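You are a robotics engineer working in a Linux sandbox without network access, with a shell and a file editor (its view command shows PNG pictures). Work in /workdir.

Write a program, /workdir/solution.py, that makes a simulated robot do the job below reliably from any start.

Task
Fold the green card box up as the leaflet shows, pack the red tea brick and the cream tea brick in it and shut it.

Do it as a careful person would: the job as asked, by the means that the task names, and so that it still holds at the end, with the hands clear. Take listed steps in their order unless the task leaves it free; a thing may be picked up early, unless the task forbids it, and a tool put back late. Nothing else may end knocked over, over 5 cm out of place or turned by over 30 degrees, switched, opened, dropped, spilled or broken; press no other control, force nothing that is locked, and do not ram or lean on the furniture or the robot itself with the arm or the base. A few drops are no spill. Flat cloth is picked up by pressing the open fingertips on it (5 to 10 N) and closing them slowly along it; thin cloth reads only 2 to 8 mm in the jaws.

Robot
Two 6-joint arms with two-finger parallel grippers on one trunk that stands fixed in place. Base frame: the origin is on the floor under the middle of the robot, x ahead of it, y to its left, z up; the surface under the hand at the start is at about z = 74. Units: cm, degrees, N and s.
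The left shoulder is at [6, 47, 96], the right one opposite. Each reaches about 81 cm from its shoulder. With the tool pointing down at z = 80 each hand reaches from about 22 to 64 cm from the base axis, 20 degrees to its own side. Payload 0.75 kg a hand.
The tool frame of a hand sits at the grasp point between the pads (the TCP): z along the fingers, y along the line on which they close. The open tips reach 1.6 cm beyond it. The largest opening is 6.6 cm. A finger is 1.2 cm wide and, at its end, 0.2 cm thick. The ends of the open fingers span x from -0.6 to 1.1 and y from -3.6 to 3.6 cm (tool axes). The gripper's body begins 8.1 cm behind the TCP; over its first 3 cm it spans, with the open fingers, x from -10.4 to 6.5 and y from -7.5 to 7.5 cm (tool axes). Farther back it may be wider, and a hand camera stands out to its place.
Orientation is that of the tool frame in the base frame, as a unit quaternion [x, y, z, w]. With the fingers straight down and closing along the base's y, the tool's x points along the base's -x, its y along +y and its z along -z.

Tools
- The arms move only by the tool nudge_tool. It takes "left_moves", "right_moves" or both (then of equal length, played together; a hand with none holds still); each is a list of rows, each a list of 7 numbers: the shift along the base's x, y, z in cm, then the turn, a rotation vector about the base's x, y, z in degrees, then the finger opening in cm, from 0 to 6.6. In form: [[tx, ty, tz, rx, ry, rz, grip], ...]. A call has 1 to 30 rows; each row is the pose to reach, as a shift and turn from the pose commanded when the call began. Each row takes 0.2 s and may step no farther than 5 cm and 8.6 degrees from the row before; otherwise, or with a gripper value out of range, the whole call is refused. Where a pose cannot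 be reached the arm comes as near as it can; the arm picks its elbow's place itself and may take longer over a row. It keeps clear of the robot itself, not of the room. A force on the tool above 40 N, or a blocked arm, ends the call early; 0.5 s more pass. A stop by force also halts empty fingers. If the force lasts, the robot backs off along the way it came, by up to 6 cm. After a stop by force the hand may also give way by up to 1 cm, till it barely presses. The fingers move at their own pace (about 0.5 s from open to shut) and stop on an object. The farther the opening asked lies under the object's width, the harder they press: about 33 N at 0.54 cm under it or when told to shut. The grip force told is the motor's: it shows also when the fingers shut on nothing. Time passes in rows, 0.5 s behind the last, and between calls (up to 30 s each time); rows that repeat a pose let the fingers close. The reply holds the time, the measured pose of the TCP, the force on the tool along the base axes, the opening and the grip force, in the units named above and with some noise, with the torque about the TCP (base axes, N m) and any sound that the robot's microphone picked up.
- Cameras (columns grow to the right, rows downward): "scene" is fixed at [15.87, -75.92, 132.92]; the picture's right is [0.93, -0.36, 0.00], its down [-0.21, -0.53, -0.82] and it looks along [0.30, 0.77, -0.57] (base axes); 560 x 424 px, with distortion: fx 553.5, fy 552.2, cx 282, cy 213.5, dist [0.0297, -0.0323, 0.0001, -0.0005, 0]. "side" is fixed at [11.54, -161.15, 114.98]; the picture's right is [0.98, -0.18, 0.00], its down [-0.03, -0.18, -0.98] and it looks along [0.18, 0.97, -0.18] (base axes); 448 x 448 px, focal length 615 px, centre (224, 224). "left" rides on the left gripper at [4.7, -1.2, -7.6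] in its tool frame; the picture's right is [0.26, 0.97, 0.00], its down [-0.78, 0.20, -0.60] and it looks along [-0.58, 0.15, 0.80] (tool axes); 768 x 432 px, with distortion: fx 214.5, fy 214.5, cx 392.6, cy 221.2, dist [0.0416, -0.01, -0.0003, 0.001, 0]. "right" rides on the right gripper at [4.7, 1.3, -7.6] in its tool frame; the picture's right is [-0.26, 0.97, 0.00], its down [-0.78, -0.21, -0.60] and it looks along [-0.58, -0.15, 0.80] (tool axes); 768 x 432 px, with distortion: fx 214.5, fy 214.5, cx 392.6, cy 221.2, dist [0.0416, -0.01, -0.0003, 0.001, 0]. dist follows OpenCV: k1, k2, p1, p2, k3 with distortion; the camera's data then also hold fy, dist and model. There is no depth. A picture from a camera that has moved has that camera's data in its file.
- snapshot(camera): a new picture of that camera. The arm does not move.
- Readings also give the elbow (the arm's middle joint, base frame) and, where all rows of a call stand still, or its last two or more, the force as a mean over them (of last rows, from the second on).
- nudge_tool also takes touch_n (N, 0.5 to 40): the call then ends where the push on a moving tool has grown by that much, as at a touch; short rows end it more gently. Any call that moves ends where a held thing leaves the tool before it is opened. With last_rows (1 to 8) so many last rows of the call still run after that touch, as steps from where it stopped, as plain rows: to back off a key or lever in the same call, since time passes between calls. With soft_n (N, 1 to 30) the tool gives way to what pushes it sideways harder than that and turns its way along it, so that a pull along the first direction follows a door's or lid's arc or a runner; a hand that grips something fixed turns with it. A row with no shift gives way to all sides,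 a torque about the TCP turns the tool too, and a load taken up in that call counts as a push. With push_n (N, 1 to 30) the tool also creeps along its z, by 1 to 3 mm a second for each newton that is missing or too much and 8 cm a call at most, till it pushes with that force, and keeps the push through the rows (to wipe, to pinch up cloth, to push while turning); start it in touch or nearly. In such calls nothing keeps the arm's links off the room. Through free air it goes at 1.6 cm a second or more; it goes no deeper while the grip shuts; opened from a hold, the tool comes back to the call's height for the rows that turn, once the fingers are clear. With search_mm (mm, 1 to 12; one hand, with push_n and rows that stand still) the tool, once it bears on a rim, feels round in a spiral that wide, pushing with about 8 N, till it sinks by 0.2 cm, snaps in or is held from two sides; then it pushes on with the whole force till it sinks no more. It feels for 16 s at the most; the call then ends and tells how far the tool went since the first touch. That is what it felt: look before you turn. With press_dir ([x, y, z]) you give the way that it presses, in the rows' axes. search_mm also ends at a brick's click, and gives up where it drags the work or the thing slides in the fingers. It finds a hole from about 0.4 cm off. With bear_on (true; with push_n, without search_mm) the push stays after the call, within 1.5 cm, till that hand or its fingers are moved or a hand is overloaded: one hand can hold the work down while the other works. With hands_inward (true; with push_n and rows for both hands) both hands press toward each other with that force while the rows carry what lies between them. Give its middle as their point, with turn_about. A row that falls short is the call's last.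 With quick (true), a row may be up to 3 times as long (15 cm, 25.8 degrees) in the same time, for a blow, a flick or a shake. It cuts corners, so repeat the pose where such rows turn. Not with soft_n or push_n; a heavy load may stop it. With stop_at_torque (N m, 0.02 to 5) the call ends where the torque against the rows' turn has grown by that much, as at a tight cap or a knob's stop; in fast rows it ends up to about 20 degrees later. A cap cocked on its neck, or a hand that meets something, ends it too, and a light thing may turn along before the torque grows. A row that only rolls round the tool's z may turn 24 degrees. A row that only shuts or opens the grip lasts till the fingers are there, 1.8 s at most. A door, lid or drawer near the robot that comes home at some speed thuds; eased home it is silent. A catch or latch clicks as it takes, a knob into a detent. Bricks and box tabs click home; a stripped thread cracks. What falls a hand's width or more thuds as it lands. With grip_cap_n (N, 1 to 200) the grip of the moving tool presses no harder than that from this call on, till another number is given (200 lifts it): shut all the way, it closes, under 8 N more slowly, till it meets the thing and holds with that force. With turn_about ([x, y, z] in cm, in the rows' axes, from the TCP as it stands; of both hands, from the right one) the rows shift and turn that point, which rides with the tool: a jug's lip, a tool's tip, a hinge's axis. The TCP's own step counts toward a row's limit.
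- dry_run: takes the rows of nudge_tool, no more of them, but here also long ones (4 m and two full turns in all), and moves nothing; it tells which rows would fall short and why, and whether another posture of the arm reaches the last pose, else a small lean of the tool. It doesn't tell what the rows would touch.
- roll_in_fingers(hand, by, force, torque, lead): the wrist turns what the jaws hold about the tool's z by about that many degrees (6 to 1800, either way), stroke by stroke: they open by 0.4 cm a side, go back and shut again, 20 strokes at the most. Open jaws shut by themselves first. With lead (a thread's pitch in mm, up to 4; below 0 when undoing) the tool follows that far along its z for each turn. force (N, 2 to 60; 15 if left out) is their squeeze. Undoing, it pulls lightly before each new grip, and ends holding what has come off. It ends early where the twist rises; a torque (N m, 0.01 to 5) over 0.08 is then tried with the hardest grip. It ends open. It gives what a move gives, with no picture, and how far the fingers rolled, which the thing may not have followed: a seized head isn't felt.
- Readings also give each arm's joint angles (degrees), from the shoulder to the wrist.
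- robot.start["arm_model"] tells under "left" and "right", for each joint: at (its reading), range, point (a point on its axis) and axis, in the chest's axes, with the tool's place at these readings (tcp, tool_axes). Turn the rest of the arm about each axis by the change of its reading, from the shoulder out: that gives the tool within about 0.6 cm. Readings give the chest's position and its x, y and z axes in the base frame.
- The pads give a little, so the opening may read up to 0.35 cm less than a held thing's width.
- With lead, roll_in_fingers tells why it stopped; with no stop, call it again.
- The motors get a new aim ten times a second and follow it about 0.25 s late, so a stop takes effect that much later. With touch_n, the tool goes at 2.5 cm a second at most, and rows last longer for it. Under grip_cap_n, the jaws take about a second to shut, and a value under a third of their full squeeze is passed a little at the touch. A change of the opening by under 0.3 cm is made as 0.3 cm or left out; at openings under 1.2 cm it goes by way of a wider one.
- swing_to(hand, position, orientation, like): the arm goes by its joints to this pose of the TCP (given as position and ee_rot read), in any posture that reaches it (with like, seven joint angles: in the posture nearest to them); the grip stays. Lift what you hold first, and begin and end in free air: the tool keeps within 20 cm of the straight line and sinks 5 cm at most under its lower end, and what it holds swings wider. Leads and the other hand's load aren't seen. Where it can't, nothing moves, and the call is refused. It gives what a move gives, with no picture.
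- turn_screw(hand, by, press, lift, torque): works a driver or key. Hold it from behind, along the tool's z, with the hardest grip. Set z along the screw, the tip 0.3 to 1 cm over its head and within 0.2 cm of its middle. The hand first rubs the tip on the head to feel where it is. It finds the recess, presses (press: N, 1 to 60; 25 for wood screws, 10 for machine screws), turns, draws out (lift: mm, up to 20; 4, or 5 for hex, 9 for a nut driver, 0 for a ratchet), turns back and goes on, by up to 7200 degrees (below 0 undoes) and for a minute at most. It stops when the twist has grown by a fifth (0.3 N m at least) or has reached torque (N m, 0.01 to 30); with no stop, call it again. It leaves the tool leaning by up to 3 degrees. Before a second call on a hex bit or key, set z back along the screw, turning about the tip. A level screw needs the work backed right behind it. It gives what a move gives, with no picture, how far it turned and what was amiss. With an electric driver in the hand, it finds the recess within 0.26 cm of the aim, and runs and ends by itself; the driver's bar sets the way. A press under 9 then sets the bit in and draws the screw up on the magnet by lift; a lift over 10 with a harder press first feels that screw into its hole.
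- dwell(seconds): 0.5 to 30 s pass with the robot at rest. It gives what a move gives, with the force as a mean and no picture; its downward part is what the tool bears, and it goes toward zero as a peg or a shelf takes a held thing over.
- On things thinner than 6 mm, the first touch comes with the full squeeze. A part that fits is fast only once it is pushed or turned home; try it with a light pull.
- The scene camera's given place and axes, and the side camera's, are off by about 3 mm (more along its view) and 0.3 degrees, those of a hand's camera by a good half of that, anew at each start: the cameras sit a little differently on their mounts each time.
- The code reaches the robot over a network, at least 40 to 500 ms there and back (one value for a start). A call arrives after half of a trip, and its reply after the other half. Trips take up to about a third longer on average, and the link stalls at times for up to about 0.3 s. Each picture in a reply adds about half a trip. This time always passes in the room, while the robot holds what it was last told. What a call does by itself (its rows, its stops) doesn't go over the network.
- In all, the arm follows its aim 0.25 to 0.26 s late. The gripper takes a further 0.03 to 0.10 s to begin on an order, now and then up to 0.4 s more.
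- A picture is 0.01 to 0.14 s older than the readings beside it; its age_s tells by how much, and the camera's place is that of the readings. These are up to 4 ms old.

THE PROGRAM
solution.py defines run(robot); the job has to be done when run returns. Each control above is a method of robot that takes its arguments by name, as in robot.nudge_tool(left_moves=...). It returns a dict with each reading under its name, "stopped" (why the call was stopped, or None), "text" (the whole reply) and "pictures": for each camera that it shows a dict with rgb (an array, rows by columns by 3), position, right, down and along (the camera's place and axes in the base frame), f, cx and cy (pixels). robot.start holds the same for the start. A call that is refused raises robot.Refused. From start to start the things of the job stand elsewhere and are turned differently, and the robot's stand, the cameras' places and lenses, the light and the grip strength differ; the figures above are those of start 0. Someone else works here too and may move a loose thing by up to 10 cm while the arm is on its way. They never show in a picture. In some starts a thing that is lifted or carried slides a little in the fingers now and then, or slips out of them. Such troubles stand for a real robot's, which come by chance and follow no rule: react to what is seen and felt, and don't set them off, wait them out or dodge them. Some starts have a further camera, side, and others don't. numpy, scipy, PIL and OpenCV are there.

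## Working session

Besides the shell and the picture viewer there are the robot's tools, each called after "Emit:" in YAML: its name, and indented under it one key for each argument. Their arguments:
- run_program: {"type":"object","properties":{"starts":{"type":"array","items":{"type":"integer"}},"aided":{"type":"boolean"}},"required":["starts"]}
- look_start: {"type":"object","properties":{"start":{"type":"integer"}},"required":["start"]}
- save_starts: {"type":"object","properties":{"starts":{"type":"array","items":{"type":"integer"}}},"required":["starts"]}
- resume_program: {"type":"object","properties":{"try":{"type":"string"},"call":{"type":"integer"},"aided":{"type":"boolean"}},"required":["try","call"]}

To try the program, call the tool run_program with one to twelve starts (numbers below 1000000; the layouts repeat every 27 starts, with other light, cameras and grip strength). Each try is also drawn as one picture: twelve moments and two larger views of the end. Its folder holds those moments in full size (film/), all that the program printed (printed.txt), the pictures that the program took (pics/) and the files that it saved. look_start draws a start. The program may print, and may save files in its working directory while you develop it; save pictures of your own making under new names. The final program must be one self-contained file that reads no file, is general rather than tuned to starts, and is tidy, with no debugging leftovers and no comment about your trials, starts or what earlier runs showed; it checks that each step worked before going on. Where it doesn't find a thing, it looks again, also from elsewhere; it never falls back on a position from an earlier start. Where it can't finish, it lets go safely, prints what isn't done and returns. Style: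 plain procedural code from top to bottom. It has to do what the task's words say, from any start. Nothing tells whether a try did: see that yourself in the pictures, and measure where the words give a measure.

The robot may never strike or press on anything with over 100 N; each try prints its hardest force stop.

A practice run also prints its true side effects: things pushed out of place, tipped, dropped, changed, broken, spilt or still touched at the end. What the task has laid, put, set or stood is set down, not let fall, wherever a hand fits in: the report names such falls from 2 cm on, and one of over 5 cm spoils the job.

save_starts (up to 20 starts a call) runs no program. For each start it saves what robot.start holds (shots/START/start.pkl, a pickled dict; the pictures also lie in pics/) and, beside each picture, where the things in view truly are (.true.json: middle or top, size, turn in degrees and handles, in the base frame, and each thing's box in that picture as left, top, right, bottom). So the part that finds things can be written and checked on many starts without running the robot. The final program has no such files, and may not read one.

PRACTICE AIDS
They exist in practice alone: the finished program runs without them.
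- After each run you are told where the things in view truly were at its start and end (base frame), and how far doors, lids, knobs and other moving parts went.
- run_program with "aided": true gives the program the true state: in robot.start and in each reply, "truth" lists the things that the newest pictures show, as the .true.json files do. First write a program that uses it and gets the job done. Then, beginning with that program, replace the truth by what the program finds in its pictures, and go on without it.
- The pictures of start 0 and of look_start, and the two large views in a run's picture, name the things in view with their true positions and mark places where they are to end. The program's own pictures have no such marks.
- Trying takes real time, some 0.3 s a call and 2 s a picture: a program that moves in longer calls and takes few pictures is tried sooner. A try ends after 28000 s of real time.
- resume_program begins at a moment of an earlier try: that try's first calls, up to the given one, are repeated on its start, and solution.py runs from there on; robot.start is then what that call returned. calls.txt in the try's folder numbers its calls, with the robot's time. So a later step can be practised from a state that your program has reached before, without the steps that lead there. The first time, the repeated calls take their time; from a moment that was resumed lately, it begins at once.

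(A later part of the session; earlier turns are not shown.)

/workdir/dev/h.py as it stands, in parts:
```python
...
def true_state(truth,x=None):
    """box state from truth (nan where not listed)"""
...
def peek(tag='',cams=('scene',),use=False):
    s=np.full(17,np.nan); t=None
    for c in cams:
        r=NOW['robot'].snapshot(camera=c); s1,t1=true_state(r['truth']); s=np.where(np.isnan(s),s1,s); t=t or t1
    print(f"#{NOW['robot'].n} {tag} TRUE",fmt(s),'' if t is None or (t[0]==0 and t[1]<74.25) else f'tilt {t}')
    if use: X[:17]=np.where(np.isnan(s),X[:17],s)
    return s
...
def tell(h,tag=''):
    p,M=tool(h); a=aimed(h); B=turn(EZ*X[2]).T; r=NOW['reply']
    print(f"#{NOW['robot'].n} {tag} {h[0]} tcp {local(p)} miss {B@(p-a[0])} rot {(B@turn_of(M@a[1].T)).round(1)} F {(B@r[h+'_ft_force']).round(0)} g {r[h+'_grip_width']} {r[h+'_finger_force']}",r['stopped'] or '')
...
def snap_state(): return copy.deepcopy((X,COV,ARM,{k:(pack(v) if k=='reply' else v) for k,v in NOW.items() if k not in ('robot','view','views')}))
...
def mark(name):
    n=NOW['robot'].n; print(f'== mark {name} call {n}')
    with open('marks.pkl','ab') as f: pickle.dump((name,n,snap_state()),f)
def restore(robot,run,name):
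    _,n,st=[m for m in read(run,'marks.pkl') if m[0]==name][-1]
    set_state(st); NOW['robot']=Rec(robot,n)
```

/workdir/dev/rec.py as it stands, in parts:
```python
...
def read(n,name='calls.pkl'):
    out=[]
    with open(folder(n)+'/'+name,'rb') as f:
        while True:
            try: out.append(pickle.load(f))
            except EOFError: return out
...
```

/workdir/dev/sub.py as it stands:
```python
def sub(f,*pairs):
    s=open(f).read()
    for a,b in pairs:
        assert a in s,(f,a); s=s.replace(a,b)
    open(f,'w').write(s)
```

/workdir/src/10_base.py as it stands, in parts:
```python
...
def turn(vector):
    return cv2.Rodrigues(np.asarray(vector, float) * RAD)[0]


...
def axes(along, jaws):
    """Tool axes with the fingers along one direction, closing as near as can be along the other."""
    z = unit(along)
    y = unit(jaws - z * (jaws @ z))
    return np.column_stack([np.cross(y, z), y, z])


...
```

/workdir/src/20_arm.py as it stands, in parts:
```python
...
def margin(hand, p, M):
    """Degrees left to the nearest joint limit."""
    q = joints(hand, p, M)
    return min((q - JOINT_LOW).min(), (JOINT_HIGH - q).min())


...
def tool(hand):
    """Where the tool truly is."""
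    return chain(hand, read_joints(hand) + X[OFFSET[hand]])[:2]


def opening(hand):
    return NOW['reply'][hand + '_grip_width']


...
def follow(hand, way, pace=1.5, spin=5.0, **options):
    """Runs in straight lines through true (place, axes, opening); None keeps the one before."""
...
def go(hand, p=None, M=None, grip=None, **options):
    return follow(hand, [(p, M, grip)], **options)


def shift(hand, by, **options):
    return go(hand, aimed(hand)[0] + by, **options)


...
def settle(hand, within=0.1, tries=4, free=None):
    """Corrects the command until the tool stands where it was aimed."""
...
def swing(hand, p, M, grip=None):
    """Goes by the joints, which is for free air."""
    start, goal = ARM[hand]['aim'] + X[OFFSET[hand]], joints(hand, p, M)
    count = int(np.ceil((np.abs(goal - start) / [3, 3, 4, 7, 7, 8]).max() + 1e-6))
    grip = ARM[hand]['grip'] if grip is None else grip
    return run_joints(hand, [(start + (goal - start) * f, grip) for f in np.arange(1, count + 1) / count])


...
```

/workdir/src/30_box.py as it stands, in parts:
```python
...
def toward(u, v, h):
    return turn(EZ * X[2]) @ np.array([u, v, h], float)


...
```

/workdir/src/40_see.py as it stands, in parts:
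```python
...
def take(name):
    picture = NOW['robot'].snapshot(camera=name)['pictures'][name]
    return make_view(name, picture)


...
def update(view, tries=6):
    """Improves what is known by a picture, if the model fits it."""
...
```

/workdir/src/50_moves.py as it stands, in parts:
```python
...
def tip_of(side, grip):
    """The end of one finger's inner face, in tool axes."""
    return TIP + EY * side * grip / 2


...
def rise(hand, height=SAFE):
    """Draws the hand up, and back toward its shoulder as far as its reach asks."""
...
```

View /workdir/v.png

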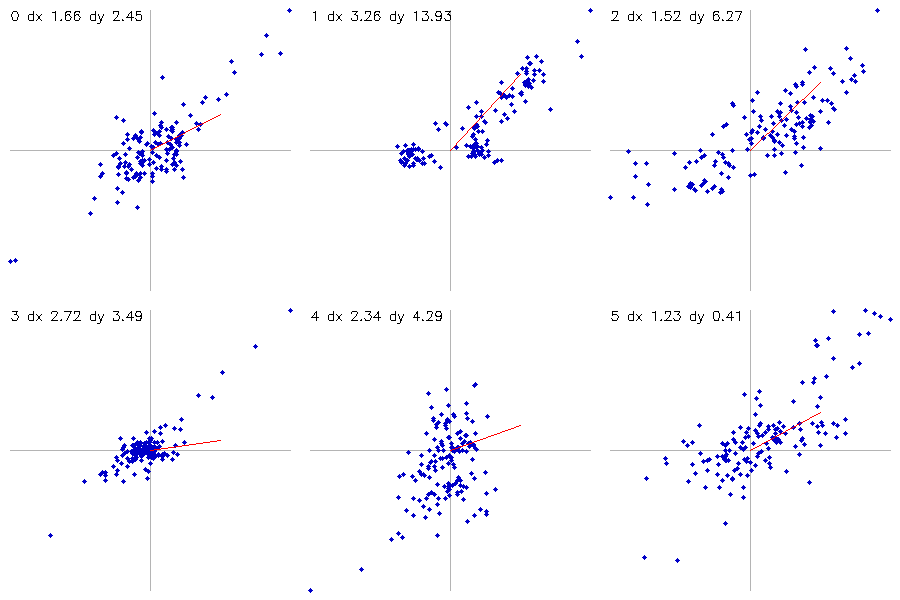

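```bash
cd /workdir && sed -i 's/^STIFFNESS = .*/STIFFNESS = np.array([90, 310, 280, 75, 105, 23]) * RAD   # N m a degree/' src/20_arm.py && cat > solution.py <<'E'
import sys; sys.path.insert(0,'/workdir/dev')
from h import *
def ang(name):
    r=NOW['robot'].snapshot(camera='left'); s=true_state(r['truth'])[0]; X[:3]=np.where(np.isnan(s[:3]),X[:3],s[:3]); return s[ANGLE[name]]
def trial(h,sg,a,dip,cap,F,lean=0,phis=(6,12,12,12),u=0):
    out=toward(0,sg,0); O=at(u,sg*7.65,CARD); L=4.15; I=O-a*out; name='side'+'-+'[sg>0]
    fl=max((1,-1),key=lambda f:margin(h,O,axes(-EZ,f*out)))
    def pose(phi,g,lift=0,share=1):
        y=out*np.cos(phi*RAD)+EZ*np.sin(phi*RAD); M=axes(out*np.sin(phi*RAD)-EZ*np.cos(phi*RAD),fl*y)@turn(EY*lean)
        tip=TIP+EX*0.55*np.sign(-M[2,0])*(lean!=0); ARM[h]['spot']=tip-EY*fl*g/2*share
        return I+y*g/2+EZ*lift-M@tip,M
    g=a+L+0.4; low=-np.arcsin((CARD+dip)/g)/RAD
    go(h,*pose(low,g,0.7),g); go(h,*pose(low,g,0.4)); settle(h)
    go(h,*pose(low,g,dip,0),push=-EZ*F*0.5)
    go(h,*pose(low,a+L-0.1,dip,0.3),0,grip_cap_n=cap,push=-EZ*F); g=opening(h)
    def tips():
        p,M=tool(h); t=TIP+EX*0.55*np.sign(-M[2,0])*(lean!=0); return [((p+M@(t+EY*s*fl*opening(h)/2)-O)@np.column_stack([out,EZ])+[0,CARD]).round(2) for s in (-1,1)]
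    print(f'a{a} dip{dip} cap{cap} F{F} lean{lean}: g',g,*tips(),end=' | ')
    for phi in phis:
        go(h,*pose(low+phi,g),spin=3); w=ang(name); o=tips()[1]
        print(f'{phi}: g{opening(h)} w{w:.1f} over {CARD-((o[1]-CARD/2)*np.cos(w*RAD)-o[0]*np.sin(w*RAD)+CARD/2):.2f}',end=' | ')
        if w<2: break
    print(*tips())
    if w>2: go(h,*pose(low+2,g),spin=3)
    go(h,grip=min(opening(h)+0.5,6.6),push=(0,0,0),grip_cap_n=200); shift(h,EZ*0.7); return ang(name)
def run(robot):
    restore(robot,19,'cal'); h='left'; sg=-1
    out=toward(0,sg,0); O=at(0,sg*9.7,4); swing(h,O,max((axes(-EZ,f*out) for f in (1,-1)),key=lambda M:margin(h,O,M)),6); update(take(h))
    for a in ((0.5,0.05,10,10),(0.5,0.15,10,10),(1.5,0.1,10,10),(0.5,0.1,7,8),(0.5,0.1,15,14),(0.1,0.1,10,10),(0.5,0.1,10,10,25),(0.5,0.1,10,10,-25),(0.5,0.1,5,6)):
        if trial(h,sg,*a)>1.5: print('bent')
E
```

```text
(no output)
```

Emit:
resume_program:
  try: "runs/019_start20"
  call: 17
  aided: true

```text
start 20: the program ran to its end; ended at 214 s after 143 calls; force stops 0; side effects: none; picture: runs/021_start20/film.png
truly, at the start (base frame, cm): green card box middle [40.9, 8.6, 74.1], turned 14.0 degrees; tea brick middle [40.4, -22.4, 74.8], turned -54.0 degrees; green card box inside top [40.9, 8.8, 74.3], turned 14.0 degrees; tea brick middle [54.5, -25.3, 74.8], turned -113.0 degrees; green card box inner wall middle [44.2, -4.7, 74.1], turned to 0.0 degrees (shut 90.0, open 0.0); green card box left side middle [31.5, 6.4, 74.1], turned to 0.0 degrees (shut 90.0, open 0.0); green card box left front ear middle [33.7, -2.5, 74.1], turned to -0.0 degrees (shut 90.0, open 0.0); green card box wall top middle [43.6, -2.4, 74.1], turned to -0.0 degrees (shut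 90.0, open 0.0); green card box left back ear middle [29.4, 15.0, 74.1], turned to 0.0 degrees (shut 90.0, open 0.0); green card box front wall middle [43.1, -0.1, 74.1], turned to -0.0 degrees (shut 90.0, open 0.0); green card box back wall middle [38.8, 17.4, 74.1], turned to -0.0 degrees (shut 90.0, open 0.0); green card box left lid wing middle [28.3, 23.8, 74.1], turned to 0.0 degrees (shut 90.0, open 0.0); green card box right front ear middle [52.5, 2.1, 74.1], turned to -0.0 degrees (shut 90.0, open 0.0); green card box lid middle [36.8, 25.6, 74.1], turned to 0.0 degrees (shut 90.0, open 0.0); green card box right side middle [50.4, 10.9, 74.1], turned to 0.0 degrees (shut 90.0, open 0.0); green card box right back ear middle [48.3, 19.6, 74.1], turned to 0.0 degrees (shut 90.0, open 0.0)
truly, at the end (base frame, cm): green card box middle [42.9, 7.3, 74.2], turned 12.0 degrees; tea brick middle [40.4, -22.4, 74.8], turned -54.0 degrees; green card box inside top [42.9, 7.5, 74.3], turned 12.0 degrees; tea brick middle [54.5, -25.3, 74.8], turned -113.0 degrees; green card box left side middle [33.4, 5.3, 74.2], turned to 0.0 degrees (shut 90.0, open 0.0); green card box left front ear middle [35.3, -3.7, 74.2], turned to 0.1 degrees (shut 90.0, open 0.0); green card box left back ear middle [31.6, 14.0, 74.2], turned to 0.5 degrees (shut 90.0, open 0.0); green card box front wall middle [44.8, -1.5, 74.2], turned to 0.0 degrees (shut 90.0, open 0.0); green card box back wall middle [41.0, 16.1, 74.1], turned to -0.0 degrees (shut 90.0, open 0.0); green card box wall top middle [45.3, -3.8, 74.2], turned to -0.0 degrees (shut 90.0, open 0.0); green card box inner wall middle [45.8, -6.1, 74.2], turned to 0.0 degrees (shut 90.0, open 0.0); green card box left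 lid wing middle [30.7, 22.8, 74.2], turned to 0.0 degrees (shut 90.0, open 0.0); green card box right side middle [52.4, 9.4, 74.2], turned to 0.0 degrees (shut 90.0, open 0.0); green card box lid middle [39.3, 24.4, 74.2], turned to 0.0 degrees (shut 90.0, open 0.0); green card box right front ear middle [54.3, 0.4, 74.2], turned to 0.0 degrees (shut 90.0, open 0.0); green card box right back ear middle [50.5, 18.1, 74.2], turned to 0.0 degrees (shut 90.0, open 0.0)
truly, parts that move: green card box inner wall turns from 90 (shut) to 0 (open) degrees: 0 at the start, 0 to 0 on the way, 0 at the end; green card box left side turns from 90 (shut) to 0 (open) degrees: 0 at the start, 0 to 15 on the way, 0 at the end; green card box left front ear turns from 90 (shut) to 0 (open) degrees: -0 at the start, -0 to 0.1 on the way, 0.1 at the end; green card box wall top turns from 90 (shut) to 0 (open) degrees: -0 at the start, -0 to -0 on the way, -0 at the end; green card box left back ear turns from 90 (shut) to 0 (open) degrees: 0 at the start, 0 to 0.5 on the way, 0.5 at the end; green card box front wall turns from 90 (shut) to 0 (open) degrees: -0 at the start, -0 to 0.1 on the way, 0 at the end; green card box back wall turns from 90 (shut) to 0 (open) degrees: -0 at the start, -0 to -0 on the way, -0 at the end; green card box left lid wing turns from 90 (shut) to 0 (open) degrees: 0 at the start, 0 to 0 on the way, 0 at the end
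a0.5 dip0.05 cap10 F10 lean0: g 4.25 [-0.14  0.25] [ 4.1  -0.02] | 6: g4.21 w6.6 over 0.31 | 12: g4.17 w12.4 over 0.28 | 12: g4.17 w12.4 over 0.28 | 12: g4.17 w12.4 over 0.27 | [-0.17  0.27] [3.96 0.87]
a0.5 dip0.15 cap10 F10 lean0: g 3.67 [0.51 0.25] [ 4.17 -0.03] | 6: g3.47 w5.2 over 0.25 | 12: g3.47 w11.1 over 0.22 | 12: g3.47 w11.1 over 0.21 | 12: g3.47 w11.1 over 0.21 | [0.4  0.36] [3.84 0.81]
a1.5 dip0.1 cap10 F10 lean0: g 4.99 [-0.81  0.26] [ 4.17 -0.03] | 6: g4.91 w7.7 over 0.30 | 12: g4.88 w15.0 over 0.29 | 12: g4.88 w15.0 over 0.29 | 12: g4.88 w15.0 over 0.28 | [-0.87  0.3 ] [3.95 1.04]
a0.5 dip0.1 cap7 F8 lean0: g 3.9 [0.18 0.23] [ 4.07 -0.03] | 6: g2.15 w0.0 over -0.05 | [0.39 0.25] [2.54 0.32]
a0.5 dip0.1 cap15 F14 lean0: g 3.86 [0.27 0.22] [ 4.12 -0.04] | 6: g3.82 w6.1 over 0.31 | 12: g3.82 w12.0 over 0.25 | 12: g3.82 w12.0 over 0.25 | 12: g3.82 w12.0 over 0.25 | [0.09 0.29] [3.87 0.84]
a0.1 dip0.1 cap10 F10 lean0: g 3.63 [0.68 0.24] [ 4.3  -0.03] | 6: g3.31 w5.6 over 0.26 | 12: g1.48 w0.0 over -0.20 | [0.95 0.28] [2.42 0.47]
a0.5 dip0.1 cap10 F10 lean25: g 4.21 [-0.03  0.28] [ 4.17 -0.01] | 6: g3.98 w5.6 over 0.29 | 12: g3.94 w11.4 over 0.26 | 12: g3.94 w11.4 over 0.26 | 12: g3.94 w11.4 over 0.25 | [0.1 0.3] [4.01 0.83]
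a0.5 dip0.1 cap10 F10 lean-25: g 3.86 [0.47 0.27] [4.32 0.01] | 6: g3.59 w4.3 over 0.19 | 12: g1.21 w-0.0 over -0.16 | [0.7  0.27] [1.9  0.43]
a0.5 dip0.1 cap5 F6 lean0: g 3.98 [0.08 0.26] [ 4.05 -0.01] | 6: g3.51 w5.2 over 0.20 | 12: g1.29 w-0.0 over -0.18 | [0.7  0.28] [1.98 0.45]
```

```bash
cd /workdir && cat > solution.py <<'E'
import sys; sys.path.insert(0,'/workdir/dev')
from h import *
def ang(name):
    r=NOW['robot'].snapshot(camera='left'); s=true_state(r['truth'])[0]; X[:17]=np.where(np.isnan(s),X[:17],s); return s[ANGLE[name]]
def side(h,sg,a,dip,cap,F,steps):
    out=toward(0,sg,0); O=at(0,sg*7.65,CARD); L=4.15; I=O-a*out; name='side'+'-+'[sg>0]
    fl=max((1,-1),key=lambda f:margin(h,O,axes(-EZ,f*out)))
    def pose(phi,g,lift=0,share=1):
        y=out*np.cos(phi*RAD)+EZ*np.sin(phi*RAD); M=axes(out*np.sin(phi*RAD)-EZ*np.cos(phi*RAD),fl*y)
        ARM[h]['spot']=tip_of(-fl,g*share)
        return I+y*g/2+EZ*lift-M@TIP,M
    def tips():
        p,M=tool(h); return [((p+M@tip_of(s*fl,opening(h))-at(0,sg*7.65,0))@np.column_stack([out,EZ])).round(2) for s in (-1,1)]
    g=a+L+0.4; low=-np.arcsin((CARD+dip)/g)/RAD
    swing(h,*pose(low,g,4),g); update(take(h)); ang(name)
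    go(h,*pose(low,g,0.4)); settle(h)
    go(h,*pose(low,g,dip,0),push=-EZ*F*0.5); expect=a+L-0.1
    for lift in steps:
        go(h,*pose(low,expect,dip,0.5),0,grip_cap_n=cap,push=-EZ*F); g=opening(h); ang(name)
        print('closed g',g,*tips(),end=' | ')
        if g<1: break
        p,M=tool(h); I=I+out*((p+M@tip_of(-fl,g)-I)@out)
        for phi in lift:
            go(h,*pose(low+phi,g),spin=3); w=ang(name); o=tips()[1]
            print(f'{phi}: g{opening(h)} w{w:.1f} over {CARD-((o[1]-CARD/2)*np.cos(w*RAD)-o[0]*np.sin(w*RAD)+CARD/2):.2f}',end=' | ')
            if opening(h)<g-0.6: break
        g=opening(h)+0.7; print(*tips())
        go(h,*pose(low+phi,g),g,grip_cap_n=200,push=-EZ*F*0.6); follow(h,[(*pose(low+phi*0.5,g+0.3),g+0.3),(*pose(low,g+0.3,0,0.8),g+0.3)]); w=ang(name); print('  let go',w,*tips())
        expect=-tips()[0][0]+L*np.cos(w*RAD)-0.1
    print()
    go(h,push=(0,0,0),grip=3,grip_cap_n=200); shift(h,EZ*5); peek('away',('left','scene'),use=True)
def run(robot):
    restore(robot,19,'cal'); h='left'
    side(h,-1,1.2,0.06,12,13,[(12,18,22,26),(20,40),(20,40),(40,),(40,)])
    rise(h)
    side(h,1,1.0,0.06,15,16,[(12,18,24,30,36,42),(20,40),(20,40),(40,)])
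E
```

```text
(no output)
```

Emit:
resume_program:
  try: "runs/019_start20"
  call: 17
  aided: true

```text
start 20: the program ran to its end; ended at 150 s after 79 calls; force stops 0; side effects: none; picture: runs/022_start20/film.png
truly, at the start (base frame, cm): green card box middle [40.9, 8.6, 74.1], turned 14.0 degrees; tea brick middle [40.4, -22.4, 74.8], turned -54.0 degrees; green card box inside top [40.9, 8.8, 74.3], turned 14.0 degrees; tea brick middle [54.5, -25.3, 74.8], turned -113.0 degrees; green card box inner wall middle [44.2, -4.7, 74.1], turned to 0.0 degrees (shut 90.0, open 0.0); green card box left side middle [31.5, 6.4, 74.1], turned to 0.0 degrees (shut 90.0, open 0.0); green card box left front ear middle [33.7, -2.5, 74.1], turned to -0.0 degrees (shut 90.0, open 0.0); green card box wall top middle [43.6, -2.4, 74.1], turned to -0.0 degrees (shut 90.0, open 0.0); green card box left back ear middle [29.4, 15.0, 74.1], turned to 0.0 degrees (shut 90.0, open 0.0); green card box front wall middle [43.1, -0.1, 74.1], turned to -0.0 degrees (shut 90.0, open 0.0); green card box back wall middle [38.8, 17.4, 74.1], turned to -0.0 degrees (shut 90.0, open 0.0); green card box left lid wing middle [28.3, 23.8, 74.1], turned to 0.0 degrees (shut 90.0, open 0.0); green card box right front ear middle [52.5, 2.1, 74.1], turned to -0.0 degrees (shut 90.0, open 0.0); green card box lid middle [36.8, 25.6, 74.1], turned to 0.0 degrees (shut 90.0, open 0.0); green card box right side middle [50.4, 10.9, 74.1], turned to 0.0 degrees (shut 90.0, open 0.0); green card box right back ear middle [48.3, 19.6, 74.1], turned to 0.0 degrees (shut 90.0, open 0.0)
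truly, at the end (base frame, cm): green card box middle [40.9, 8.3, 74.2], turned 13.0 degrees; tea brick middle [40.4, -22.4, 74.8], turned -54.0 degrees; green card box inside top [40.9, 8.4, 74.3], turned 13.0 degrees; tea brick middle [54.5, -25.3, 74.8], turned -113.0 degrees; green card box right side middle [50.4, 10.5, 74.2], turned to -0.0 degrees (shut 90.0, open 0.0); green card box right back ear middle [48.3, 19.1, 74.2], turned to 0.3 degrees (shut 90.0, open 0.0); green card box right front ear middle [52.4, 1.6, 74.2], turned to 0.1 degrees (shut 90.0, open 0.0); green card box back wall middle [38.9, 17.0, 74.2], turned to -0.0 degrees (shut 90.0, open 0.0); green card box front wall middle [42.9, -0.5, 74.2], turned to 0.0 degrees (shut 90.0, open 0.0); green card box wall top middle [43.5, -2.8, 74.2], turned to -0.0 degrees (shut 90.0, open 0.0); green card box inner wall middle [44.0, -5.1, 74.2], turned to -0.0 degrees (shut 90.0, open 0.0); green card box right lid wing middle [45.4, 27.5, 74.2], turned to 0.0 degrees (shut 90.0, open 0.0); green card box left side middle [32.3, 6.3, 75.9], turned to 56.4 degrees (shut 90.0, open 0.0); green card box lid middle [37.0, 25.3, 74.2], turned to 0.0 degrees (shut 90.0, open 0.0); green card box left back ear middle [30.3, 15.0, 75.8], turned to 0.0 degrees (shut 90.0, open 0.0); green card box left front ear middle [34.4, -2.6, 75.9], turned to 0.0 degrees (shut 90.0, open 0.0)
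truly, parts that move: green card box inner wall turns from 90 (shut) to 0 (open) degrees: 0 at the start, 0 to 0 on the way, -0 at the end; green card box left side turns from 90 (shut) to 0 (open) degrees: 0 at the start, 0 to 104.5 on the way, 56.4 at the end; green card box left front ear turns from 90 (shut) to 0 (open) degrees: -0 at the start, -0 to -0 on the way, 0 at the end; green card box wall top turns from 90 (shut) to 0 (open) degrees: -0 at the start, -0 to -0 on the way, -0 at the end; green card box left back ear turns from 90 (shut) to 0 (open) degrees: 0 at the start, 0 to 0 on the way, 0 at the end; green card box front wall turns from 90 (shut) to 0 (open) degrees: -0 at the start, -0 to 0.1 on the way, 0 at the end; green card box back wall turns from 90 (shut) to 0 (open) degrees: -0 at the start, -0 to 0.1 on the way, -0 at the end; green card box left lid wing turns from 90 (shut) to 0 (open) degrees: 0 at the start, 0 to 0 on the way, 0 at the end
closed g 5.19 [-1.21  0.22] [ 3.97 -0.07] | 12: g5.15 w15.7 over 0.35 | 18: g5.07 w23.1 over 0.31 | 22: g4.91 w27.3 over 0.29 | 26: g4.25 w28.6 over 0.24 | [-0.29  0.33] [3.62 1.99]
  let go 10.1 [0.04 0.23] [ 5.22 -0.05]
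closed g 4.06 [0.01 0.21] [ 4.07 -0.03] | 20: g3.82 w29.9 over 0.96 | 40: g3.78 w50.0 over 0.94 | [0.08 0.38] [3.13 2.62]
  let go 22.0 [0.01 0.21] [ 4.72 -0.04]
closed g 3.55 [0.06 0.22] [3.6  0.02] | 20: g3.47 w42.1 over 1.60 | 40: g3.43 w62.3 over 1.58 | [0.07 0.37] [2.83 2.41]
  let go 30.0 [-0.04  0.22] [ 4.32 -0.03]
closed g 3.31 [-0.    0.22] [3.3  0.02] | 40: g3.08 w71.2 over 1.80 | [-0.01  0.39] [2.47 2.23]
  let go 32.3 [-0.07  0.24] [ 3.99 -0.  ]
closed g 3.04 [-0.08  0.24] [2.95 0.05] | 40: g1.17 w104.5 over 1.20 | [-0.09  0.37] [0.87 1.04]
  let go 57.0 [-0.31  0.23] [1.8 0.1]

#75 away TRUE (41.18,8.70,-76.5) s-=57 
closed g 4.88 [-0.8   0.28] [4.07 0.02] | 12: g1.64 w0.0 over -0.28 | [-0.07  0.32] [1.55 0.55]
  let go -0.0 [0.25 0.42] [2.86 0.29]
closed g 0.0 [2.91 0.28] [2.91 0.28] | 
#96 away TRUE (40.92,8.26,-76.7) s-=56
```

```bash
cd /workdir && cat >> dev/h.py <<'E'
_send=send
def send(*a,**k):
    r=_send(*a,**k)
    with open('marks.pkl','ab') as f: pickle.dump((NOW['robot'].n,NOW['robot'].n,snap_state()),f)
    return r
def ang(name,cam='left'):
    r=NOW['robot'].snapshot(camera=cam); s=true_state(r['truth'])[0]; X[:17]=np.where(np.isnan(s),X[:17],s); return s[ANGLE[name]]
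E
cat > solution.py <<'E'
import sys; sys.path.insert(0,'/workdir/dev')
from h import *
L=4.15
def run(robot):
    restore(robot,19,'cal'); h='left'; sg=-1; a=1.2; dip=0.06; cap=12; F=13
    out=toward(0,sg,0); O=at(0,sg*7.65,CARD); I=O-a*out; name='side'+'-+'[sg>0]
    fl=max((1,-1),key=lambda f:margin(h,O,axes(-EZ,f*out)))
    def frame(phi): return axes(out*np.sin(phi*RAD)-EZ*np.cos(phi*RAD),fl*(out*np.cos(phi*RAD)+EZ*np.sin(phi*RAD)))
    def pose(phi,g,lift=0,share=1):
        M=frame(phi); ARM[h]['spot']=tip_of(-fl,g*share)
        return I+EZ*lift-M@tip_of(-fl,g),M
    def tips():
        p,M=tool(h); return [((p+M@tip_of(s*fl,opening(h))-at(0,sg*7.65,0))@np.column_stack([out,EZ])).round(2) for s in (-1,1)]
    g=a+L+0.4; low=-np.arcsin((CARD+dip)/g)/RAD
    swing(h,*pose(low,g,4),g); update(take(h)); ang(name)
    go(h,*pose(low,g,0.4)); settle(h)
    go(h,*pose(low,g,dip,0),push=-EZ*F*0.5); expect=a+L-0.1
    for phi,cap in ((22,12),(50,14),(50,16),(50,18),(50,18)):
        go(h,*pose(low,expect,dip,0.5),0,grip_cap_n=cap,push=-EZ*F); g=opening(h)
        print('closed g',g,*tips(),end=' | ')
        p,M=tool(h); I=I+out*((p+M@tip_of(-fl,g)-I)@out)
        go(h,*pose(low+phi,g),spin=3); w=ang(name); print(f'{phi}: g{opening(h)} w{w:.1f}',*tips())
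        p,M=tool(h); I=I+out*((p+M@tip_of(-fl,opening(h))-I)@out); end=opening(h)
        g=opening(h)+0.9
        go(h,*pose(low+phi,g),g,grip_cap_n=200,push=-EZ*F*0.6); g=max(g,3.5); follow(h,[(*pose(low+phi*0.5,g+0.3),g+0.3),(*pose(low,g+0.3,0,0.8),g+0.3)]); w=ang(name); print('  let go',w,*tips())
        expect=-tips()[0][0]+L*np.cos(w*RAD)-0.1
        if end<1.5: break
    go(h,push=(0,0,0)); shift(h,EZ*1); peek('away',('left','scene'),use=True); mark('raised')
    H=at(0,sg*7.65,CARD/2)
    def pinch(th,r=1.6):
        M=frame(th-90); ARM[h]['spot']=TIP; return H+r*(out*np.cos(th*RAD)+EZ*np.sin(th*RAD))-M@TIP,M
    for th,wait in ((125,0),(125,0),(125,5),(125,25),(140,0)):
        go(h,*pinch(75),2.6); go(h,grip=0); follow(h,[(*pinch(t),0) for t in np.linspace(80,th,10)],push=-EZ*2)
        if wait: NOW['robot'].dwell(seconds=wait)
        w=ang(name); tell(h,f'w {w}')
        follow(h,[(*pinch(t),0) for t in np.linspace(th,75,10)],push=(0,0,0)); go(h,grip=2.8); print('  wait',wait,'rest',ang(name)); H=at(0,sg*7.65,CARD/2)
    shift(h,EZ*4); peek('away',('left','scene'),use=True); mark('bent')
E
```

```text
(no output)
```

Emit:
resume_program:
  try: "runs/019_start20"
  call: 17
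  aided: true

```text
start 20: the program ran to its end; ended at 209 s after 75 calls; force stops 0; side effects: none; picture: runs/023_start20/film.png
truly, at the start (base frame, cm): green card box middle [40.9, 8.6, 74.1], turned 14.0 degrees; tea brick middle [40.4, -22.4, 74.8], turned -54.0 degrees; green card box inside top [40.9, 8.8, 74.3], turned 14.0 degrees; tea brick middle [54.5, -25.3, 74.8], turned -113.0 degrees; green card box inner wall middle [44.2, -4.7, 74.1], turned to 0.0 degrees (shut 90.0, open 0.0); green card box left side middle [31.5, 6.4, 74.1], turned to 0.0 degrees (shut 90.0, open 0.0); green card box left front ear middle [33.7, -2.5, 74.1], turned to -0.0 degrees (shut 90.0, open 0.0); green card box wall top middle [43.6, -2.4, 74.1], turned to -0.0 degrees (shut 90.0, open 0.0); green card box left back ear middle [29.4, 15.0, 74.1], turned to 0.0 degrees (shut 90.0, open 0.0); green card box front wall middle [43.1, -0.1, 74.1], turned to -0.0 degrees (shut 90.0, open 0.0); green card box back wall middle [38.8, 17.4, 74.1], turned to -0.0 degrees (shut 90.0, open 0.0); green card box left lid wing middle [28.3, 23.8, 74.1], turned to 0.0 degrees (shut 90.0, open 0.0); green card box right front ear middle [52.5, 2.1, 74.1], turned to -0.0 degrees (shut 90.0, open 0.0); green card box lid middle [36.8, 25.6, 74.1], turned to 0.0 degrees (shut 90.0, open 0.0); green card box right side middle [50.4, 10.9, 74.1], turned to 0.0 degrees (shut 90.0, open 0.0); green card box right back ear middle [48.3, 19.6, 74.1], turned to 0.0 degrees (shut 90.0, open 0.0)
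truly, at the end (base frame, cm): green card box middle [41.0, 8.1, 74.2], turned 14.0 degrees; tea brick middle [40.4, -22.4, 74.8], turned -54.0 degrees; green card box inside top [40.9, 8.2, 74.3], turned 14.0 degrees; tea brick middle [54.5, -25.3, 74.8], turned -113.0 degrees; green card box left side middle [33.0, 6.1, 76.1], turned to 74.2 degrees (shut 90.0, open 0.0); green card box left front ear middle [35.2, -2.8, 76.1], turned to -1.2 degrees (shut 90.0, open 0.0); green card box left back ear middle [30.8, 14.7, 76.1], turned to -1.2 degrees (shut 90.0, open 0.0); green card box front wall middle [43.2, -0.6, 74.2], turned to 0.5 degrees (shut 90.0, open 0.0); green card box back wall middle [38.8, 16.8, 74.2], turned to -0.2 degrees (shut 90.0, open 0.0); green card box wall top middle [43.7, -3.0, 74.2], turned to -0.0 degrees (shut 90.0, open 0.0); green card box inner wall middle [44.3, -5.2, 74.2], turned to -0.0 degrees (shut 90.0, open 0.0); green card box left lid wing middle [28.2, 23.1, 74.2], turned to 0.5 degrees (shut 90.0, open 0.0); green card box right side middle [50.4, 10.4, 74.2], turned to 0.2 degrees (shut 90.0, open 0.0); green card box lid middle [36.8, 25.0, 74.2], turned to 0.2 degrees (shut 90.0, open 0.0); green card box right front ear middle [52.6, 1.6, 74.2], turned to 0.5 degrees (shut 90.0, open 0.0); green card box right back ear middle [48.2, 19.1, 74.2], turned to 0.5 degrees (shut 90.0, open 0.0)
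truly, parts that move: green card box inner wall turns from 90 (shut) to 0 (open) degrees: 0 at the start, 0 to 0 on the way, -0 at the end; green card box left side turns from 90 (shut) to 0 (open) degrees: 0 at the start, 0 to 137 on the way, 74.2 at the end; green card box left front ear turns from 90 (shut) to 0 (open) degrees: -0 at the start, -2.6 to -0 on the way, -1.2 at the end; green card box wall top turns from 90 (shut) to 0 (open) degrees: -0 at the start, -0 to -0 on the way, -0 at the end; green card box left back ear turns from 90 (shut) to 0 (open) degrees: 0 at the start, -2.6 to 0 on the way, -1.2 at the end; green card box front wall turns from 90 (shut) to 0 (open) degrees: -0 at the start, -0 to 0.5 on the way, 0.5 at the end; green card box back wall turns from 90 (shut) to 0 (open) degrees: -0 at the start, -0.5 to 0.7 on the way, -0.2 at the end; green card box left lid wing turns from 90 (shut) to 0 (open) degrees: 0 at the start, 0 to 0.5 on the way, 0.5 at the end
closed g 5.03 [-0.8   0.23] [ 4.22 -0.05] | 22: g4.64 w25.7 [-0.71  0.28] [3.69 1.75]
  let go 8.1 [-0.22  0.24] [ 5.54 -0.1 ]
closed g 3.94 [0.25 0.21] [ 4.18 -0.01] | 50: g3.78 w57.3 [0.11 0.39] [2.73 3.11]
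  let go 26.1 [0.07 0.27] [ 4.97 -0.01]
closed g 3.35 [0.48 0.26] [3.83 0.07] | 50: g2.38 w87.2 [0.01 1.16] [1.65 2.88]
  let go 47.5 [-0.21  0.21] [ 3.45 -0.01]
closed g 1.44 [0.35 0.22] [1.79 0.13] | 50: g1.09 w115.8 [-0.08  0.39] [0.68 1.17]
  let go 61.9 [-0.11  0.21] [ 3.62 -0.01]
#52 away TRUE (40.22,8.28,-76.1) s-=62 
== mark raised call 52
#56 w 123.6 l tcp [ 0.37 -5.57  3.35] miss [0.29 0.38 0.48] rot [ 0.9 -0.7  0.1] F [-3. -3.  6.] g 0.2 32.7 
  wait 0 rest 68.3
#63 w 123.8 l tcp [ 0.54 -5.72  3.14] miss [0.14 0.16 0.27] rot [ 0.7 -0.3 -0.1] F [-6. -4.  4.] g 0.2 32.6 
  wait 0 rest 70.8
#71 w 123.8 l tcp [ 0.5  -5.77  3.15] miss [0.15 0.18 0.28] rot [ 0.9 -0.2 -0.2] F [-4. -3.  4.] g 0.2 33.3 
  wait 5 rest 73.1
#79 w 124.4 l tcp [ 0.5  -5.77  3.11] miss [0.17 0.22 0.24] rot [ 0.7 -0.1 -0.1] F [-5. -4.  4.] g 0.2 32.9 
  wait 25 rest 73.8
#86 w 137.0 l tcp [ 0.63 -5.11  2.59] miss [0.01 0.19 0.31] rot [ 1.9 -0.2  0.4] F [-6. -4.  5.] g 0.2 33.1 
  wait 0 rest 74.2
#92 away TRUE (41.00,8.08,-75.9) s-=74 
== mark bent call 92
```

```bash
cd /workdir
cat > solution.py <<'E'
import sys; sys.path.insert(0,'/workdir/dev')
from h import *
L=4.15
def run(robot):
    restore(robot,23,'bent'); h='left'; sg=-1; name='side-'
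    out=toward(0,sg,0); H=at(0,sg*7.65,0)
    fl=max((1,-1),key=lambda f:margin(h,H,axes(-EZ,f*out)))
    def frame(phi): return axes(out*np.sin(phi*RAD)-EZ*np.cos(phi*RAD),fl*(out*np.cos(phi*RAD)+EZ*np.sin(phi*RAD)))
    def e(t): return np.array([np.cos(t*RAD),np.sin(t*RAD)])
    def P(x): return H+out*x[0]+EZ*x[1]
    def wall(th,r): return np.array([0,CARD/2])+r*e(th)+CARD/2*e(th-90)
    def tips():
        p,M=tool(h); return [((p+M@tip_of(s*fl,opening(h))-at(0,sg*7.65,0))@np.column_stack([out,EZ])).round(2) for s in (-1,1)]
    for target in (152,165):
        rest=X[ANGLE[name]]; H=at(0,sg*7.65,0); a=4.3; I=np.array([-a,CARD])
        M=frame(0); ARM[h]['spot']=tip_of(-fl,5)
        go(h,P(I+[0,5])-M@tip_of(-fl,6.4),M,6.4); go(h,P(I+[0,0.3])-M@tip_of(-fl,6.4)); go(h,P(I)-M@tip_of(-fl,6.4),push=-EZ*12); print(*tips())
        for th in (90,100,112,125):
            phi=np.interp(th,(74,125),(0,45)); M=frame(phi); d=wall(th,L)-I; g=d@e(phi)-0.087*(d@e(phi+90)); ARM[h]['spot']=tip_of(-fl,g*0.3)
            go(h,P(I)-M@tip_of(-fl,g),M,g,spin=3); print(th,'w',ang(name),'g',round(g,2),opening(h),NOW['reply']['left_finger_force'],*tips())
        for th in (135,145,target):
            phi=np.interp(th,(125,165),(45,12)); M=frame(phi); g=3.0; ARM[h]['spot']=tip_of(fl,g)
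            go(h,P(wall(th,3.3))-M@tip_of(fl,g),M,g,spin=3); print(th,'w',ang(name),*tips()); tell(h)
        NOW['robot'].dwell(seconds=3); peek('held',('scene',))
        way=[]
        for th,phi in ((140,15),(120,10),(100,0),(70,0)): M=frame(phi); way.append((P(wall(th,3.3))-M@tip_of(fl,3.5),M,3.5))
        go(h,*way[0],push=-EZ*3); follow(h,way[1:],push=(0,0,0),pace=0.6); shift(h,EZ*3); peek('away',('left','scene'),use=True); mark(f'over{target}')
    H=at(0,sg*7.65,0)
    def pinch(th,r=1.8):
        M=frame(th-90); ARM[h]['spot']=TIP; return P(np.array([0,CARD/2])+r*e(th))-M@TIP,M
    for th in (70,50):
        r0=X[ANGLE[name]]; go(h,*pinch(r0,6),2.6); go(h,*pinch(r0)); go(h,grip=0); follow(h,[(*pinch(t),0) for t in np.linspace(r0,th,6)],push=-EZ*3); w=ang(name); NOW['robot'].dwell(seconds=3)
        go(h,*pinch(th+5),4,push=(0,0,0)); go(h,*pinch(80,2.5),4); print('unfold to',w,'rest',ang(name)); peek('',('left',)); shift(h,EZ*3); H=at(0,sg*7.65,0)
E
```

```text
(no output)
```

Emit:
resume_program:
  try: "runs/023_start20"
  call: 92
  aided: true

```text
start 20: the program ran to its end; ended at 304 s after 70 calls; force stops 0; side effects: brick box left side is still touched; picture: runs/024_start20/film.png
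truly, at the start (base frame, cm): green card box middle [40.9, 8.6, 74.1], turned 14.0 degrees; tea brick middle [40.4, -22.4, 74.8], turned -54.0 degrees; green card box inside top [40.9, 8.8, 74.3], turned 14.0 degrees; tea brick middle [54.5, -25.3, 74.8], turned -113.0 degrees; green card box inner wall middle [44.2, -4.7, 74.1], turned to 0.0 degrees (shut 90.0, open 0.0); green card box left side middle [31.5, 6.4, 74.1], turned to 0.0 degrees (shut 90.0, open 0.0); green card box left front ear middle [33.7, -2.5, 74.1], turned to -0.0 degrees (shut 90.0, open 0.0); green card box wall top middle [43.6, -2.4, 74.1], turned to -0.0 degrees (shut 90.0, open 0.0); green card box left back ear middle [29.4, 15.0, 74.1], turned to 0.0 degrees (shut 90.0, open 0.0); green card box front wall middle [43.1, -0.1, 74.1], turned to -0.0 degrees (shut 90.0, open 0.0); green card box back wall middle [38.8, 17.4, 74.1], turned to -0.0 degrees (shut 90.0, open 0.0); green card box left lid wing middle [28.3, 23.8, 74.1], turned to 0.0 degrees (shut 90.0, open 0.0); green card box right front ear middle [52.5, 2.1, 74.1], turned to -0.0 degrees (shut 90.0, open 0.0); green card box lid middle [36.8, 25.6, 74.1], turned to 0.0 degrees (shut 90.0, open 0.0); green card box right side middle [50.4, 10.9, 74.1], turned to 0.0 degrees (shut 90.0, open 0.0); green card box right back ear middle [48.3, 19.6, 74.1], turned to 0.0 degrees (shut 90.0, open 0.0)
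truly, at the end (base frame, cm): green card box middle [45.5, 9.2, 74.2], turned 15.0 degrees; tea brick middle [40.4, -22.4, 74.8], turned -54.0 degrees; green card box inside top [45.4, 9.3, 74.3], turned 15.0 degrees; tea brick middle [54.5, -25.3, 74.8], turned -113.0 degrees; green card box left side middle [37.3, 6.9, 76.0], turned to 65.5 degrees (shut 90.0, open 0.0); green card box left back ear middle [34.9, 15.5, 76.0], turned to -1.2 degrees (shut 90.0, open 0.0); green card box left front ear middle [39.7, -1.9, 76.0], turned to -1.2 degrees (shut 90.0, open 0.0); green card box back wall middle [43.1, 17.8, 74.2], turned to 0.0 degrees (shut 90.0, open 0.0); green card box front wall middle [47.9, 0.5, 74.2], turned to 0.1 degrees (shut 90.0, open 0.0); green card box wall top middle [48.5, -1.8, 74.2], turned to -0.0 degrees (shut 90.0, open 0.0); green card box inner wall middle [49.1, -4.1, 74.2], turned to -0.0 degrees (shut 90.0, open 0.0); green card box left lid wing middle [32.3, 23.9, 74.2], turned to 0.5 degrees (shut 90.0, open 0.0); green card box right side middle [54.8, 11.8, 74.2], turned to 0.2 degrees (shut 90.0, open 0.0); green card box lid middle [40.8, 26.0, 74.2], turned to -0.0 degrees (shut 90.0, open 0.0); green card box right back ear middle [52.4, 20.3, 74.2], turned to 0.5 degrees (shut 90.0, open 0.0); green card box right front ear middle [57.3, 3.0, 74.2], turned to 0.4 degrees (shut 90.0, open 0.0)
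truly, parts that move: green card box inner wall turns from 90 (shut) to 0 (open) degrees: 0 at the start, 0 to 0 on the way, -0 at the end; green card box left side turns from 90 (shut) to 0 (open) degrees: 0 at the start, 0 to 137.9 on the way, 65.5 at the end; green card box left front ear turns from 90 (shut) to 0 (open) degrees: -0 at the start, -4.9 to -0 on the way, -1.2 at the end; green card box wall top turns from 90 (shut) to 0 (open) degrees: -0 at the start, -0 to -0 on the way, -0 at the end; green card box left back ear turns from 90 (shut) to 0 (open) degrees: 0 at the start, -5.1 to 0 on the way, -1.2 at the end; green card box front wall turns from 90 (shut) to 0 (open) degrees: -0 at the start, -0 to 0.5 on the way, 0.1 at the end; green card box back wall turns from 90 (shut) to 0 (open) degrees: -0 at the start, -0.5 to 0.7 on the way, 0 at the end; green card box left lid wing turns from 90 (shut) to 0 (open) degrees: 0 at the start, 0 to 0.5 on the way, 0.5 at the end
[-4.12  0.21] [2.28 0.15]
90 w 88.3 g 5.04 4.88 0.0 [-4.07  0.26] [0.68 1.41]
100 w 95.1 g 4.78 4.88 0.1 [-4.06  0.33] [0.46 2.16]
112 w 106.3 g 4.34 4.45 0.1 [-3.99  0.36] [-0.24  2.75]
125 w 122.5 g 3.72 3.59 0.0 [-3.84  0.42] [-1.26  2.91]
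135 w 129.8 [-3.93  0.41] [-1.46  2.18]
#105  l tcp [ 0.08 -3.94  2.71] miss [-0.1  -0.51 -0.35] rot [ 1.1  0.3 -0.7] F [7. 3. 2.] g 3.04 1.4 
145 w 135.9 [-4.37  0.54] [-1.68  1.95]
#107  l tcp [ 0.06 -3.82  2.78] miss [-0.19 -0.56 -0.17] rot [ 0.9  0.2 -0.2] F [6. 2. 4.] g 3.04 2.5 
152 w 137.9 [-4.61  0.75] [-1.75  1.89]
#109  l tcp [ 0.06 -3.83  2.93] miss [-0.11 -0.56  0.1 ] rot [ 0.8  0.2 -0.6] F [3. 1. 7.] g 3.08 2.4 
#111 held TRUE (41.56,8.02,-76.1) s-=138 fe-=-5 be-=-5 
#116 away TRUE (43.94,8.84,-74.4) s-=77 
== mark over152 call 116
[-4.19  0.24] [2.25 0.19]
90 w 89.3 g 5.04 4.88 0.1 [-4.13  0.28] [0.62 1.41]
100 w 96.0 g 4.78 4.88 0.0 [-4.13  0.33] [0.4  2.13]
112 w 107.8 g 4.34 4.45 0.2 [-4.06  0.35] [-0.32  2.76]
125 w 121.1 g 3.72 3.63 0.0 [-3.93  0.43] [-1.12  2.73]
135 w 127.3 [-3.57  0.4 ] [-1.27  2.2 ]
#129  l tcp [ 0.08 -4.16  2.67] miss [-0.18 -0.81 -0.39] rot [-1.4  0.5 -0.4] F [-1. -3. 14.] g 2.92 0.0 
145 w 124.6 [-3.56  0.37] [-0.95  1.84]
#131  l tcp [ 0.07 -4.54  2.62] miss [-0.01 -0.62 -0.33] rot [-0.9  0.3 -0.4] F [6. 1. 8.] g 3.0 0.0 
165 w 136.0 [-3.9   0.38] [-0.82  1.09]
#133  l tcp [ 0.13 -4.9   2.43] miss [ 0.11 -0.58 -0.08] rot [-1.  -0.   0.3] F [ 3. -1. 10.] g 3.16 3.8 
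#135 held TRUE (45.66,8.84,-74.4) s-=136 fe-=-2 be-=-2 
#140 away TRUE (46.30,9.62,-75.1) s-=82 
== mark over165 call 140
unfold to 71.1 rest 71.1
#150  TRUE (45.90,9.50,-74.9) s-=71 
unfold to 51.2 rest 65.5
#161  TRUE (45.48,9.16,-74.5) s-=66
```

```bash
cd /workdir && python - <<'E'
import sys; sys.path.insert(0,'/workdir/dev')
from sub import sub
s=open('solution.py').read()
s=s[:s.index("    H=at(0,sg*7.65,0)\n    def pinch")]
s=s.replace("for target in (152,165):","for target in (160,):").replace("for th in (90,100,112,125):","for th in (100,125):")
s=s.replace("""        for th in (135,145,target):
            phi=np.interp(th,(125,165),(45,12)); M=frame(phi); g=3.0; ARM[h]['spot']=tip_of(fl,g)
            go(h,P(wall(th,3.3))-M@tip_of(fl,g),M,g,spin=3);""","""        for th,phi in ((128,30),(135,15),(142,5),(150,5),(160,5),(170,5)):
            M=frame(phi); g=3.0; ARM[h]['spot']=tip_of(fl,g); H=at(0,sg*7.65,0)
            go(h,P(wall(th,3.5))-M@tip_of(fl,g),M,g,spin=3,push=-EZ*6-out*2);""")
s=s.replace("""        way=[]
        for th,phi in ((140,15),(120,10),(100,0),(70,0)): M=frame(phi); way.append((P(wall(th,3.3))-M@tip_of(fl,3.5),M,3.5))
        go(h,*way[0],push=-EZ*3); follow(h,way[1:],push=(0,0,0),pace=0.6); shift(h,EZ*3);""","""        shift(h,EZ*5+out*1,push=(0,0,0),pace=0.5);""")
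open('solution.py','w').write(s)
E
```

```text
(no output)
```

Emit:
resume_program:
  try: "runs/023_start20"
  call: 92
  aided: true

```text
start 20: the program ran to its end; ended at 242 s after 24 calls; force stops 0; side effects: none; picture: runs/025_start20/film.png
truly, at the start (base frame, cm): green card box middle [40.9, 8.6, 74.1], turned 14.0 degrees; tea brick middle [40.4, -22.4, 74.8], turned -54.0 degrees; green card box inside top [40.9, 8.8, 74.3], turned 14.0 degrees; tea brick middle [54.5, -25.3, 74.8], turned -113.0 degrees; green card box inner wall middle [44.2, -4.7, 74.1], turned to 0.0 degrees (shut 90.0, open 0.0); green card box left side middle [31.5, 6.4, 74.1], turned to 0.0 degrees (shut 90.0, open 0.0); green card box left front ear middle [33.7, -2.5, 74.1], turned to -0.0 degrees (shut 90.0, open 0.0); green card box wall top middle [43.6, -2.4, 74.1], turned to -0.0 degrees (shut 90.0, open 0.0); green card box left back ear middle [29.4, 15.0, 74.1], turned to 0.0 degrees (shut 90.0, open 0.0); green card box front wall middle [43.1, -0.1, 74.1], turned to -0.0 degrees (shut 90.0, open 0.0); green card box back wall middle [38.8, 17.4, 74.1], turned to -0.0 degrees (shut 90.0, open 0.0); green card box left lid wing middle [28.3, 23.8, 74.1], turned to 0.0 degrees (shut 90.0, open 0.0); green card box right front ear middle [52.5, 2.1, 74.1], turned to -0.0 degrees (shut 90.0, open 0.0); green card box lid middle [36.8, 25.6, 74.1], turned to 0.0 degrees (shut 90.0, open 0.0); green card box right side middle [50.4, 10.9, 74.1], turned to 0.0 degrees (shut 90.0, open 0.0); green card box right back ear middle [48.3, 19.6, 74.1], turned to 0.0 degrees (shut 90.0, open 0.0)
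truly, at the end (base frame, cm): green card box middle [61.6, 16.2, 74.2], turned 11.0 degrees; tea brick middle [40.4, -22.4, 74.8], turned -54.0 degrees; green card box inside top [61.6, 16.3, 74.3], turned 11.0 degrees; tea brick middle [54.5, -25.3, 74.8], turned -113.0 degrees; green card box left side middle [53.7, 14.6, 76.2], turned to 78.3 degrees (shut 90.0, open 0.0); green card box left front ear middle [55.5, 5.6, 76.1], turned to -1.1 degrees (shut 90.0, open 0.0); green card box left back ear middle [51.9, 23.3, 76.1], turned to -1.2 degrees (shut 90.0, open 0.0); green card box front wall middle [63.4, 7.4, 74.2], turned to 0.0 degrees (shut 90.0, open 0.0); green card box back wall middle [59.8, 25.0, 74.2], turned to -0.0 degrees (shut 90.0, open 0.0); green card box wall top middle [63.9, 5.0, 74.1], turned to 0.0 degrees (shut 90.0, open 0.0); green card box inner wall middle [64.3, 2.7, 74.2], turned to 0.0 degrees (shut 90.0, open 0.0); green card box right side middle [71.1, 18.1, 74.2], turned to 0.1 degrees (shut 90.0, open 0.0); green card box left lid wing middle [49.6, 31.8, 74.2], turned to 0.5 degrees (shut 90.0, open 0.0); green card box lid middle [58.2, 33.2, 74.1], turned to 0.0 degrees (shut 90.0, open 0.0); green card box right front ear middle [72.9, 9.1, 74.2], turned to 0.3 degrees (shut 90.0, open 0.0); green card box right back ear middle [69.4, 26.8, 74.2], turned to 0.5 degrees (shut 90.0, open 0.0)
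truly, parts that move: green card box inner wall turns from 90 (shut) to 0 (open) degrees: 0 at the start, 0 to 0 on the way, 0 at the end; green card box left side turns from 90 (shut) to 0 (open) degrees: 0 at the start, 0 to 123.5 on the way, 78.3 at the end; green card box left front ear turns from 90 (shut) to 0 (open) degrees: -0 at the start, -1.2 to -0 on the way, -1.1 at the end; green card box wall top turns from 90 (shut) to 0 (open) degrees: -0 at the start, -0 to -0 on the way, 0 at the end; green card box left back ear turns from 90 (shut) to 0 (open) degrees: 0 at the start, -1.2 to 0 on the way, -1.2 at the end; green card box front wall turns from 90 (shut) to 0 (open) degrees: -0 at the start, -0 to 0.5 on the way, 0 at the end; green card box back wall turns from 90 (shut) to 0 (open) degrees: -0 at the start, -0.2 to 0.1 on the way, -0 at the end; green card box left lid wing turns from 90 (shut) to 0 (open) degrees: 0 at the start, 0 to 0.5 on the way, 0.5 at the end
[-4.14  0.21] [2.26 0.15]
100 w 97.0 g 4.78 4.68 0.0 [-4.03  0.3 ] [0.3  2.06]
125 w 123.5 g 3.72 3.63 0.1 [-3.98  0.44] [-1.36  2.96]
128 w 84.0 [-1.12  1.08] [1.45 2.48]
#101  l tcp [-0.08 -6.98  3.31] miss [-0.58  0.46 -0.43] rot [1.4 0.3 0.5] F [ 6.  4. -3.] g 2.92 0.4 
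135 w 82.4 [-1.72  1.55] [1.12 2.25]
#103  l tcp [-0.18 -6.91  3.59] miss [-0.55  0.44 -0.41] rot [1.2 0.1 0.5] F [ 8.  4. -2.] g 2.92 0.3 
142 w 81.7 [-2.    1.97] [0.92 2.17]
#105  l tcp [-0.22 -6.96  3.81] miss [-0.57  0.37 -0.19] rot [1.  0.  0.1] F [-7. -4.  1.] g 2.92 0.3 
150 w 87.1 [-2.35  1.5 ] [0.56 1.71]
#107  l tcp [ 0.04 -6.62  3.34] miss [-0.62  0.3  -0.27] rot [1.  0.  0.4] F [-5. -2.  2.] g 2.92 1.0 
160 w 86.8 [-2.53  0.94] [0.38 1.14]
#109  l tcp [ 0.39 -6.48  2.77] miss [-0.73  0.22 -0.29] rot [1.  0.2 0.4] F [-8. -7.  2.] g 2.92 0.2 
170 w 87.8 [-2.66  0.46] [0.25 0.66]
#111  l tcp [ 0.17 -6.31  2.29] miss [-0.73  0.14 -0.18] rot [1.  0.2 0.4] F [-6. -7.  2.] g 2.92 0.3 
#113 held TRUE (61.56,16.10,-78.7) s-=88 
#116 away TRUE (61.62,16.16,-78.5) s-=78 
== mark over160 call 116
```

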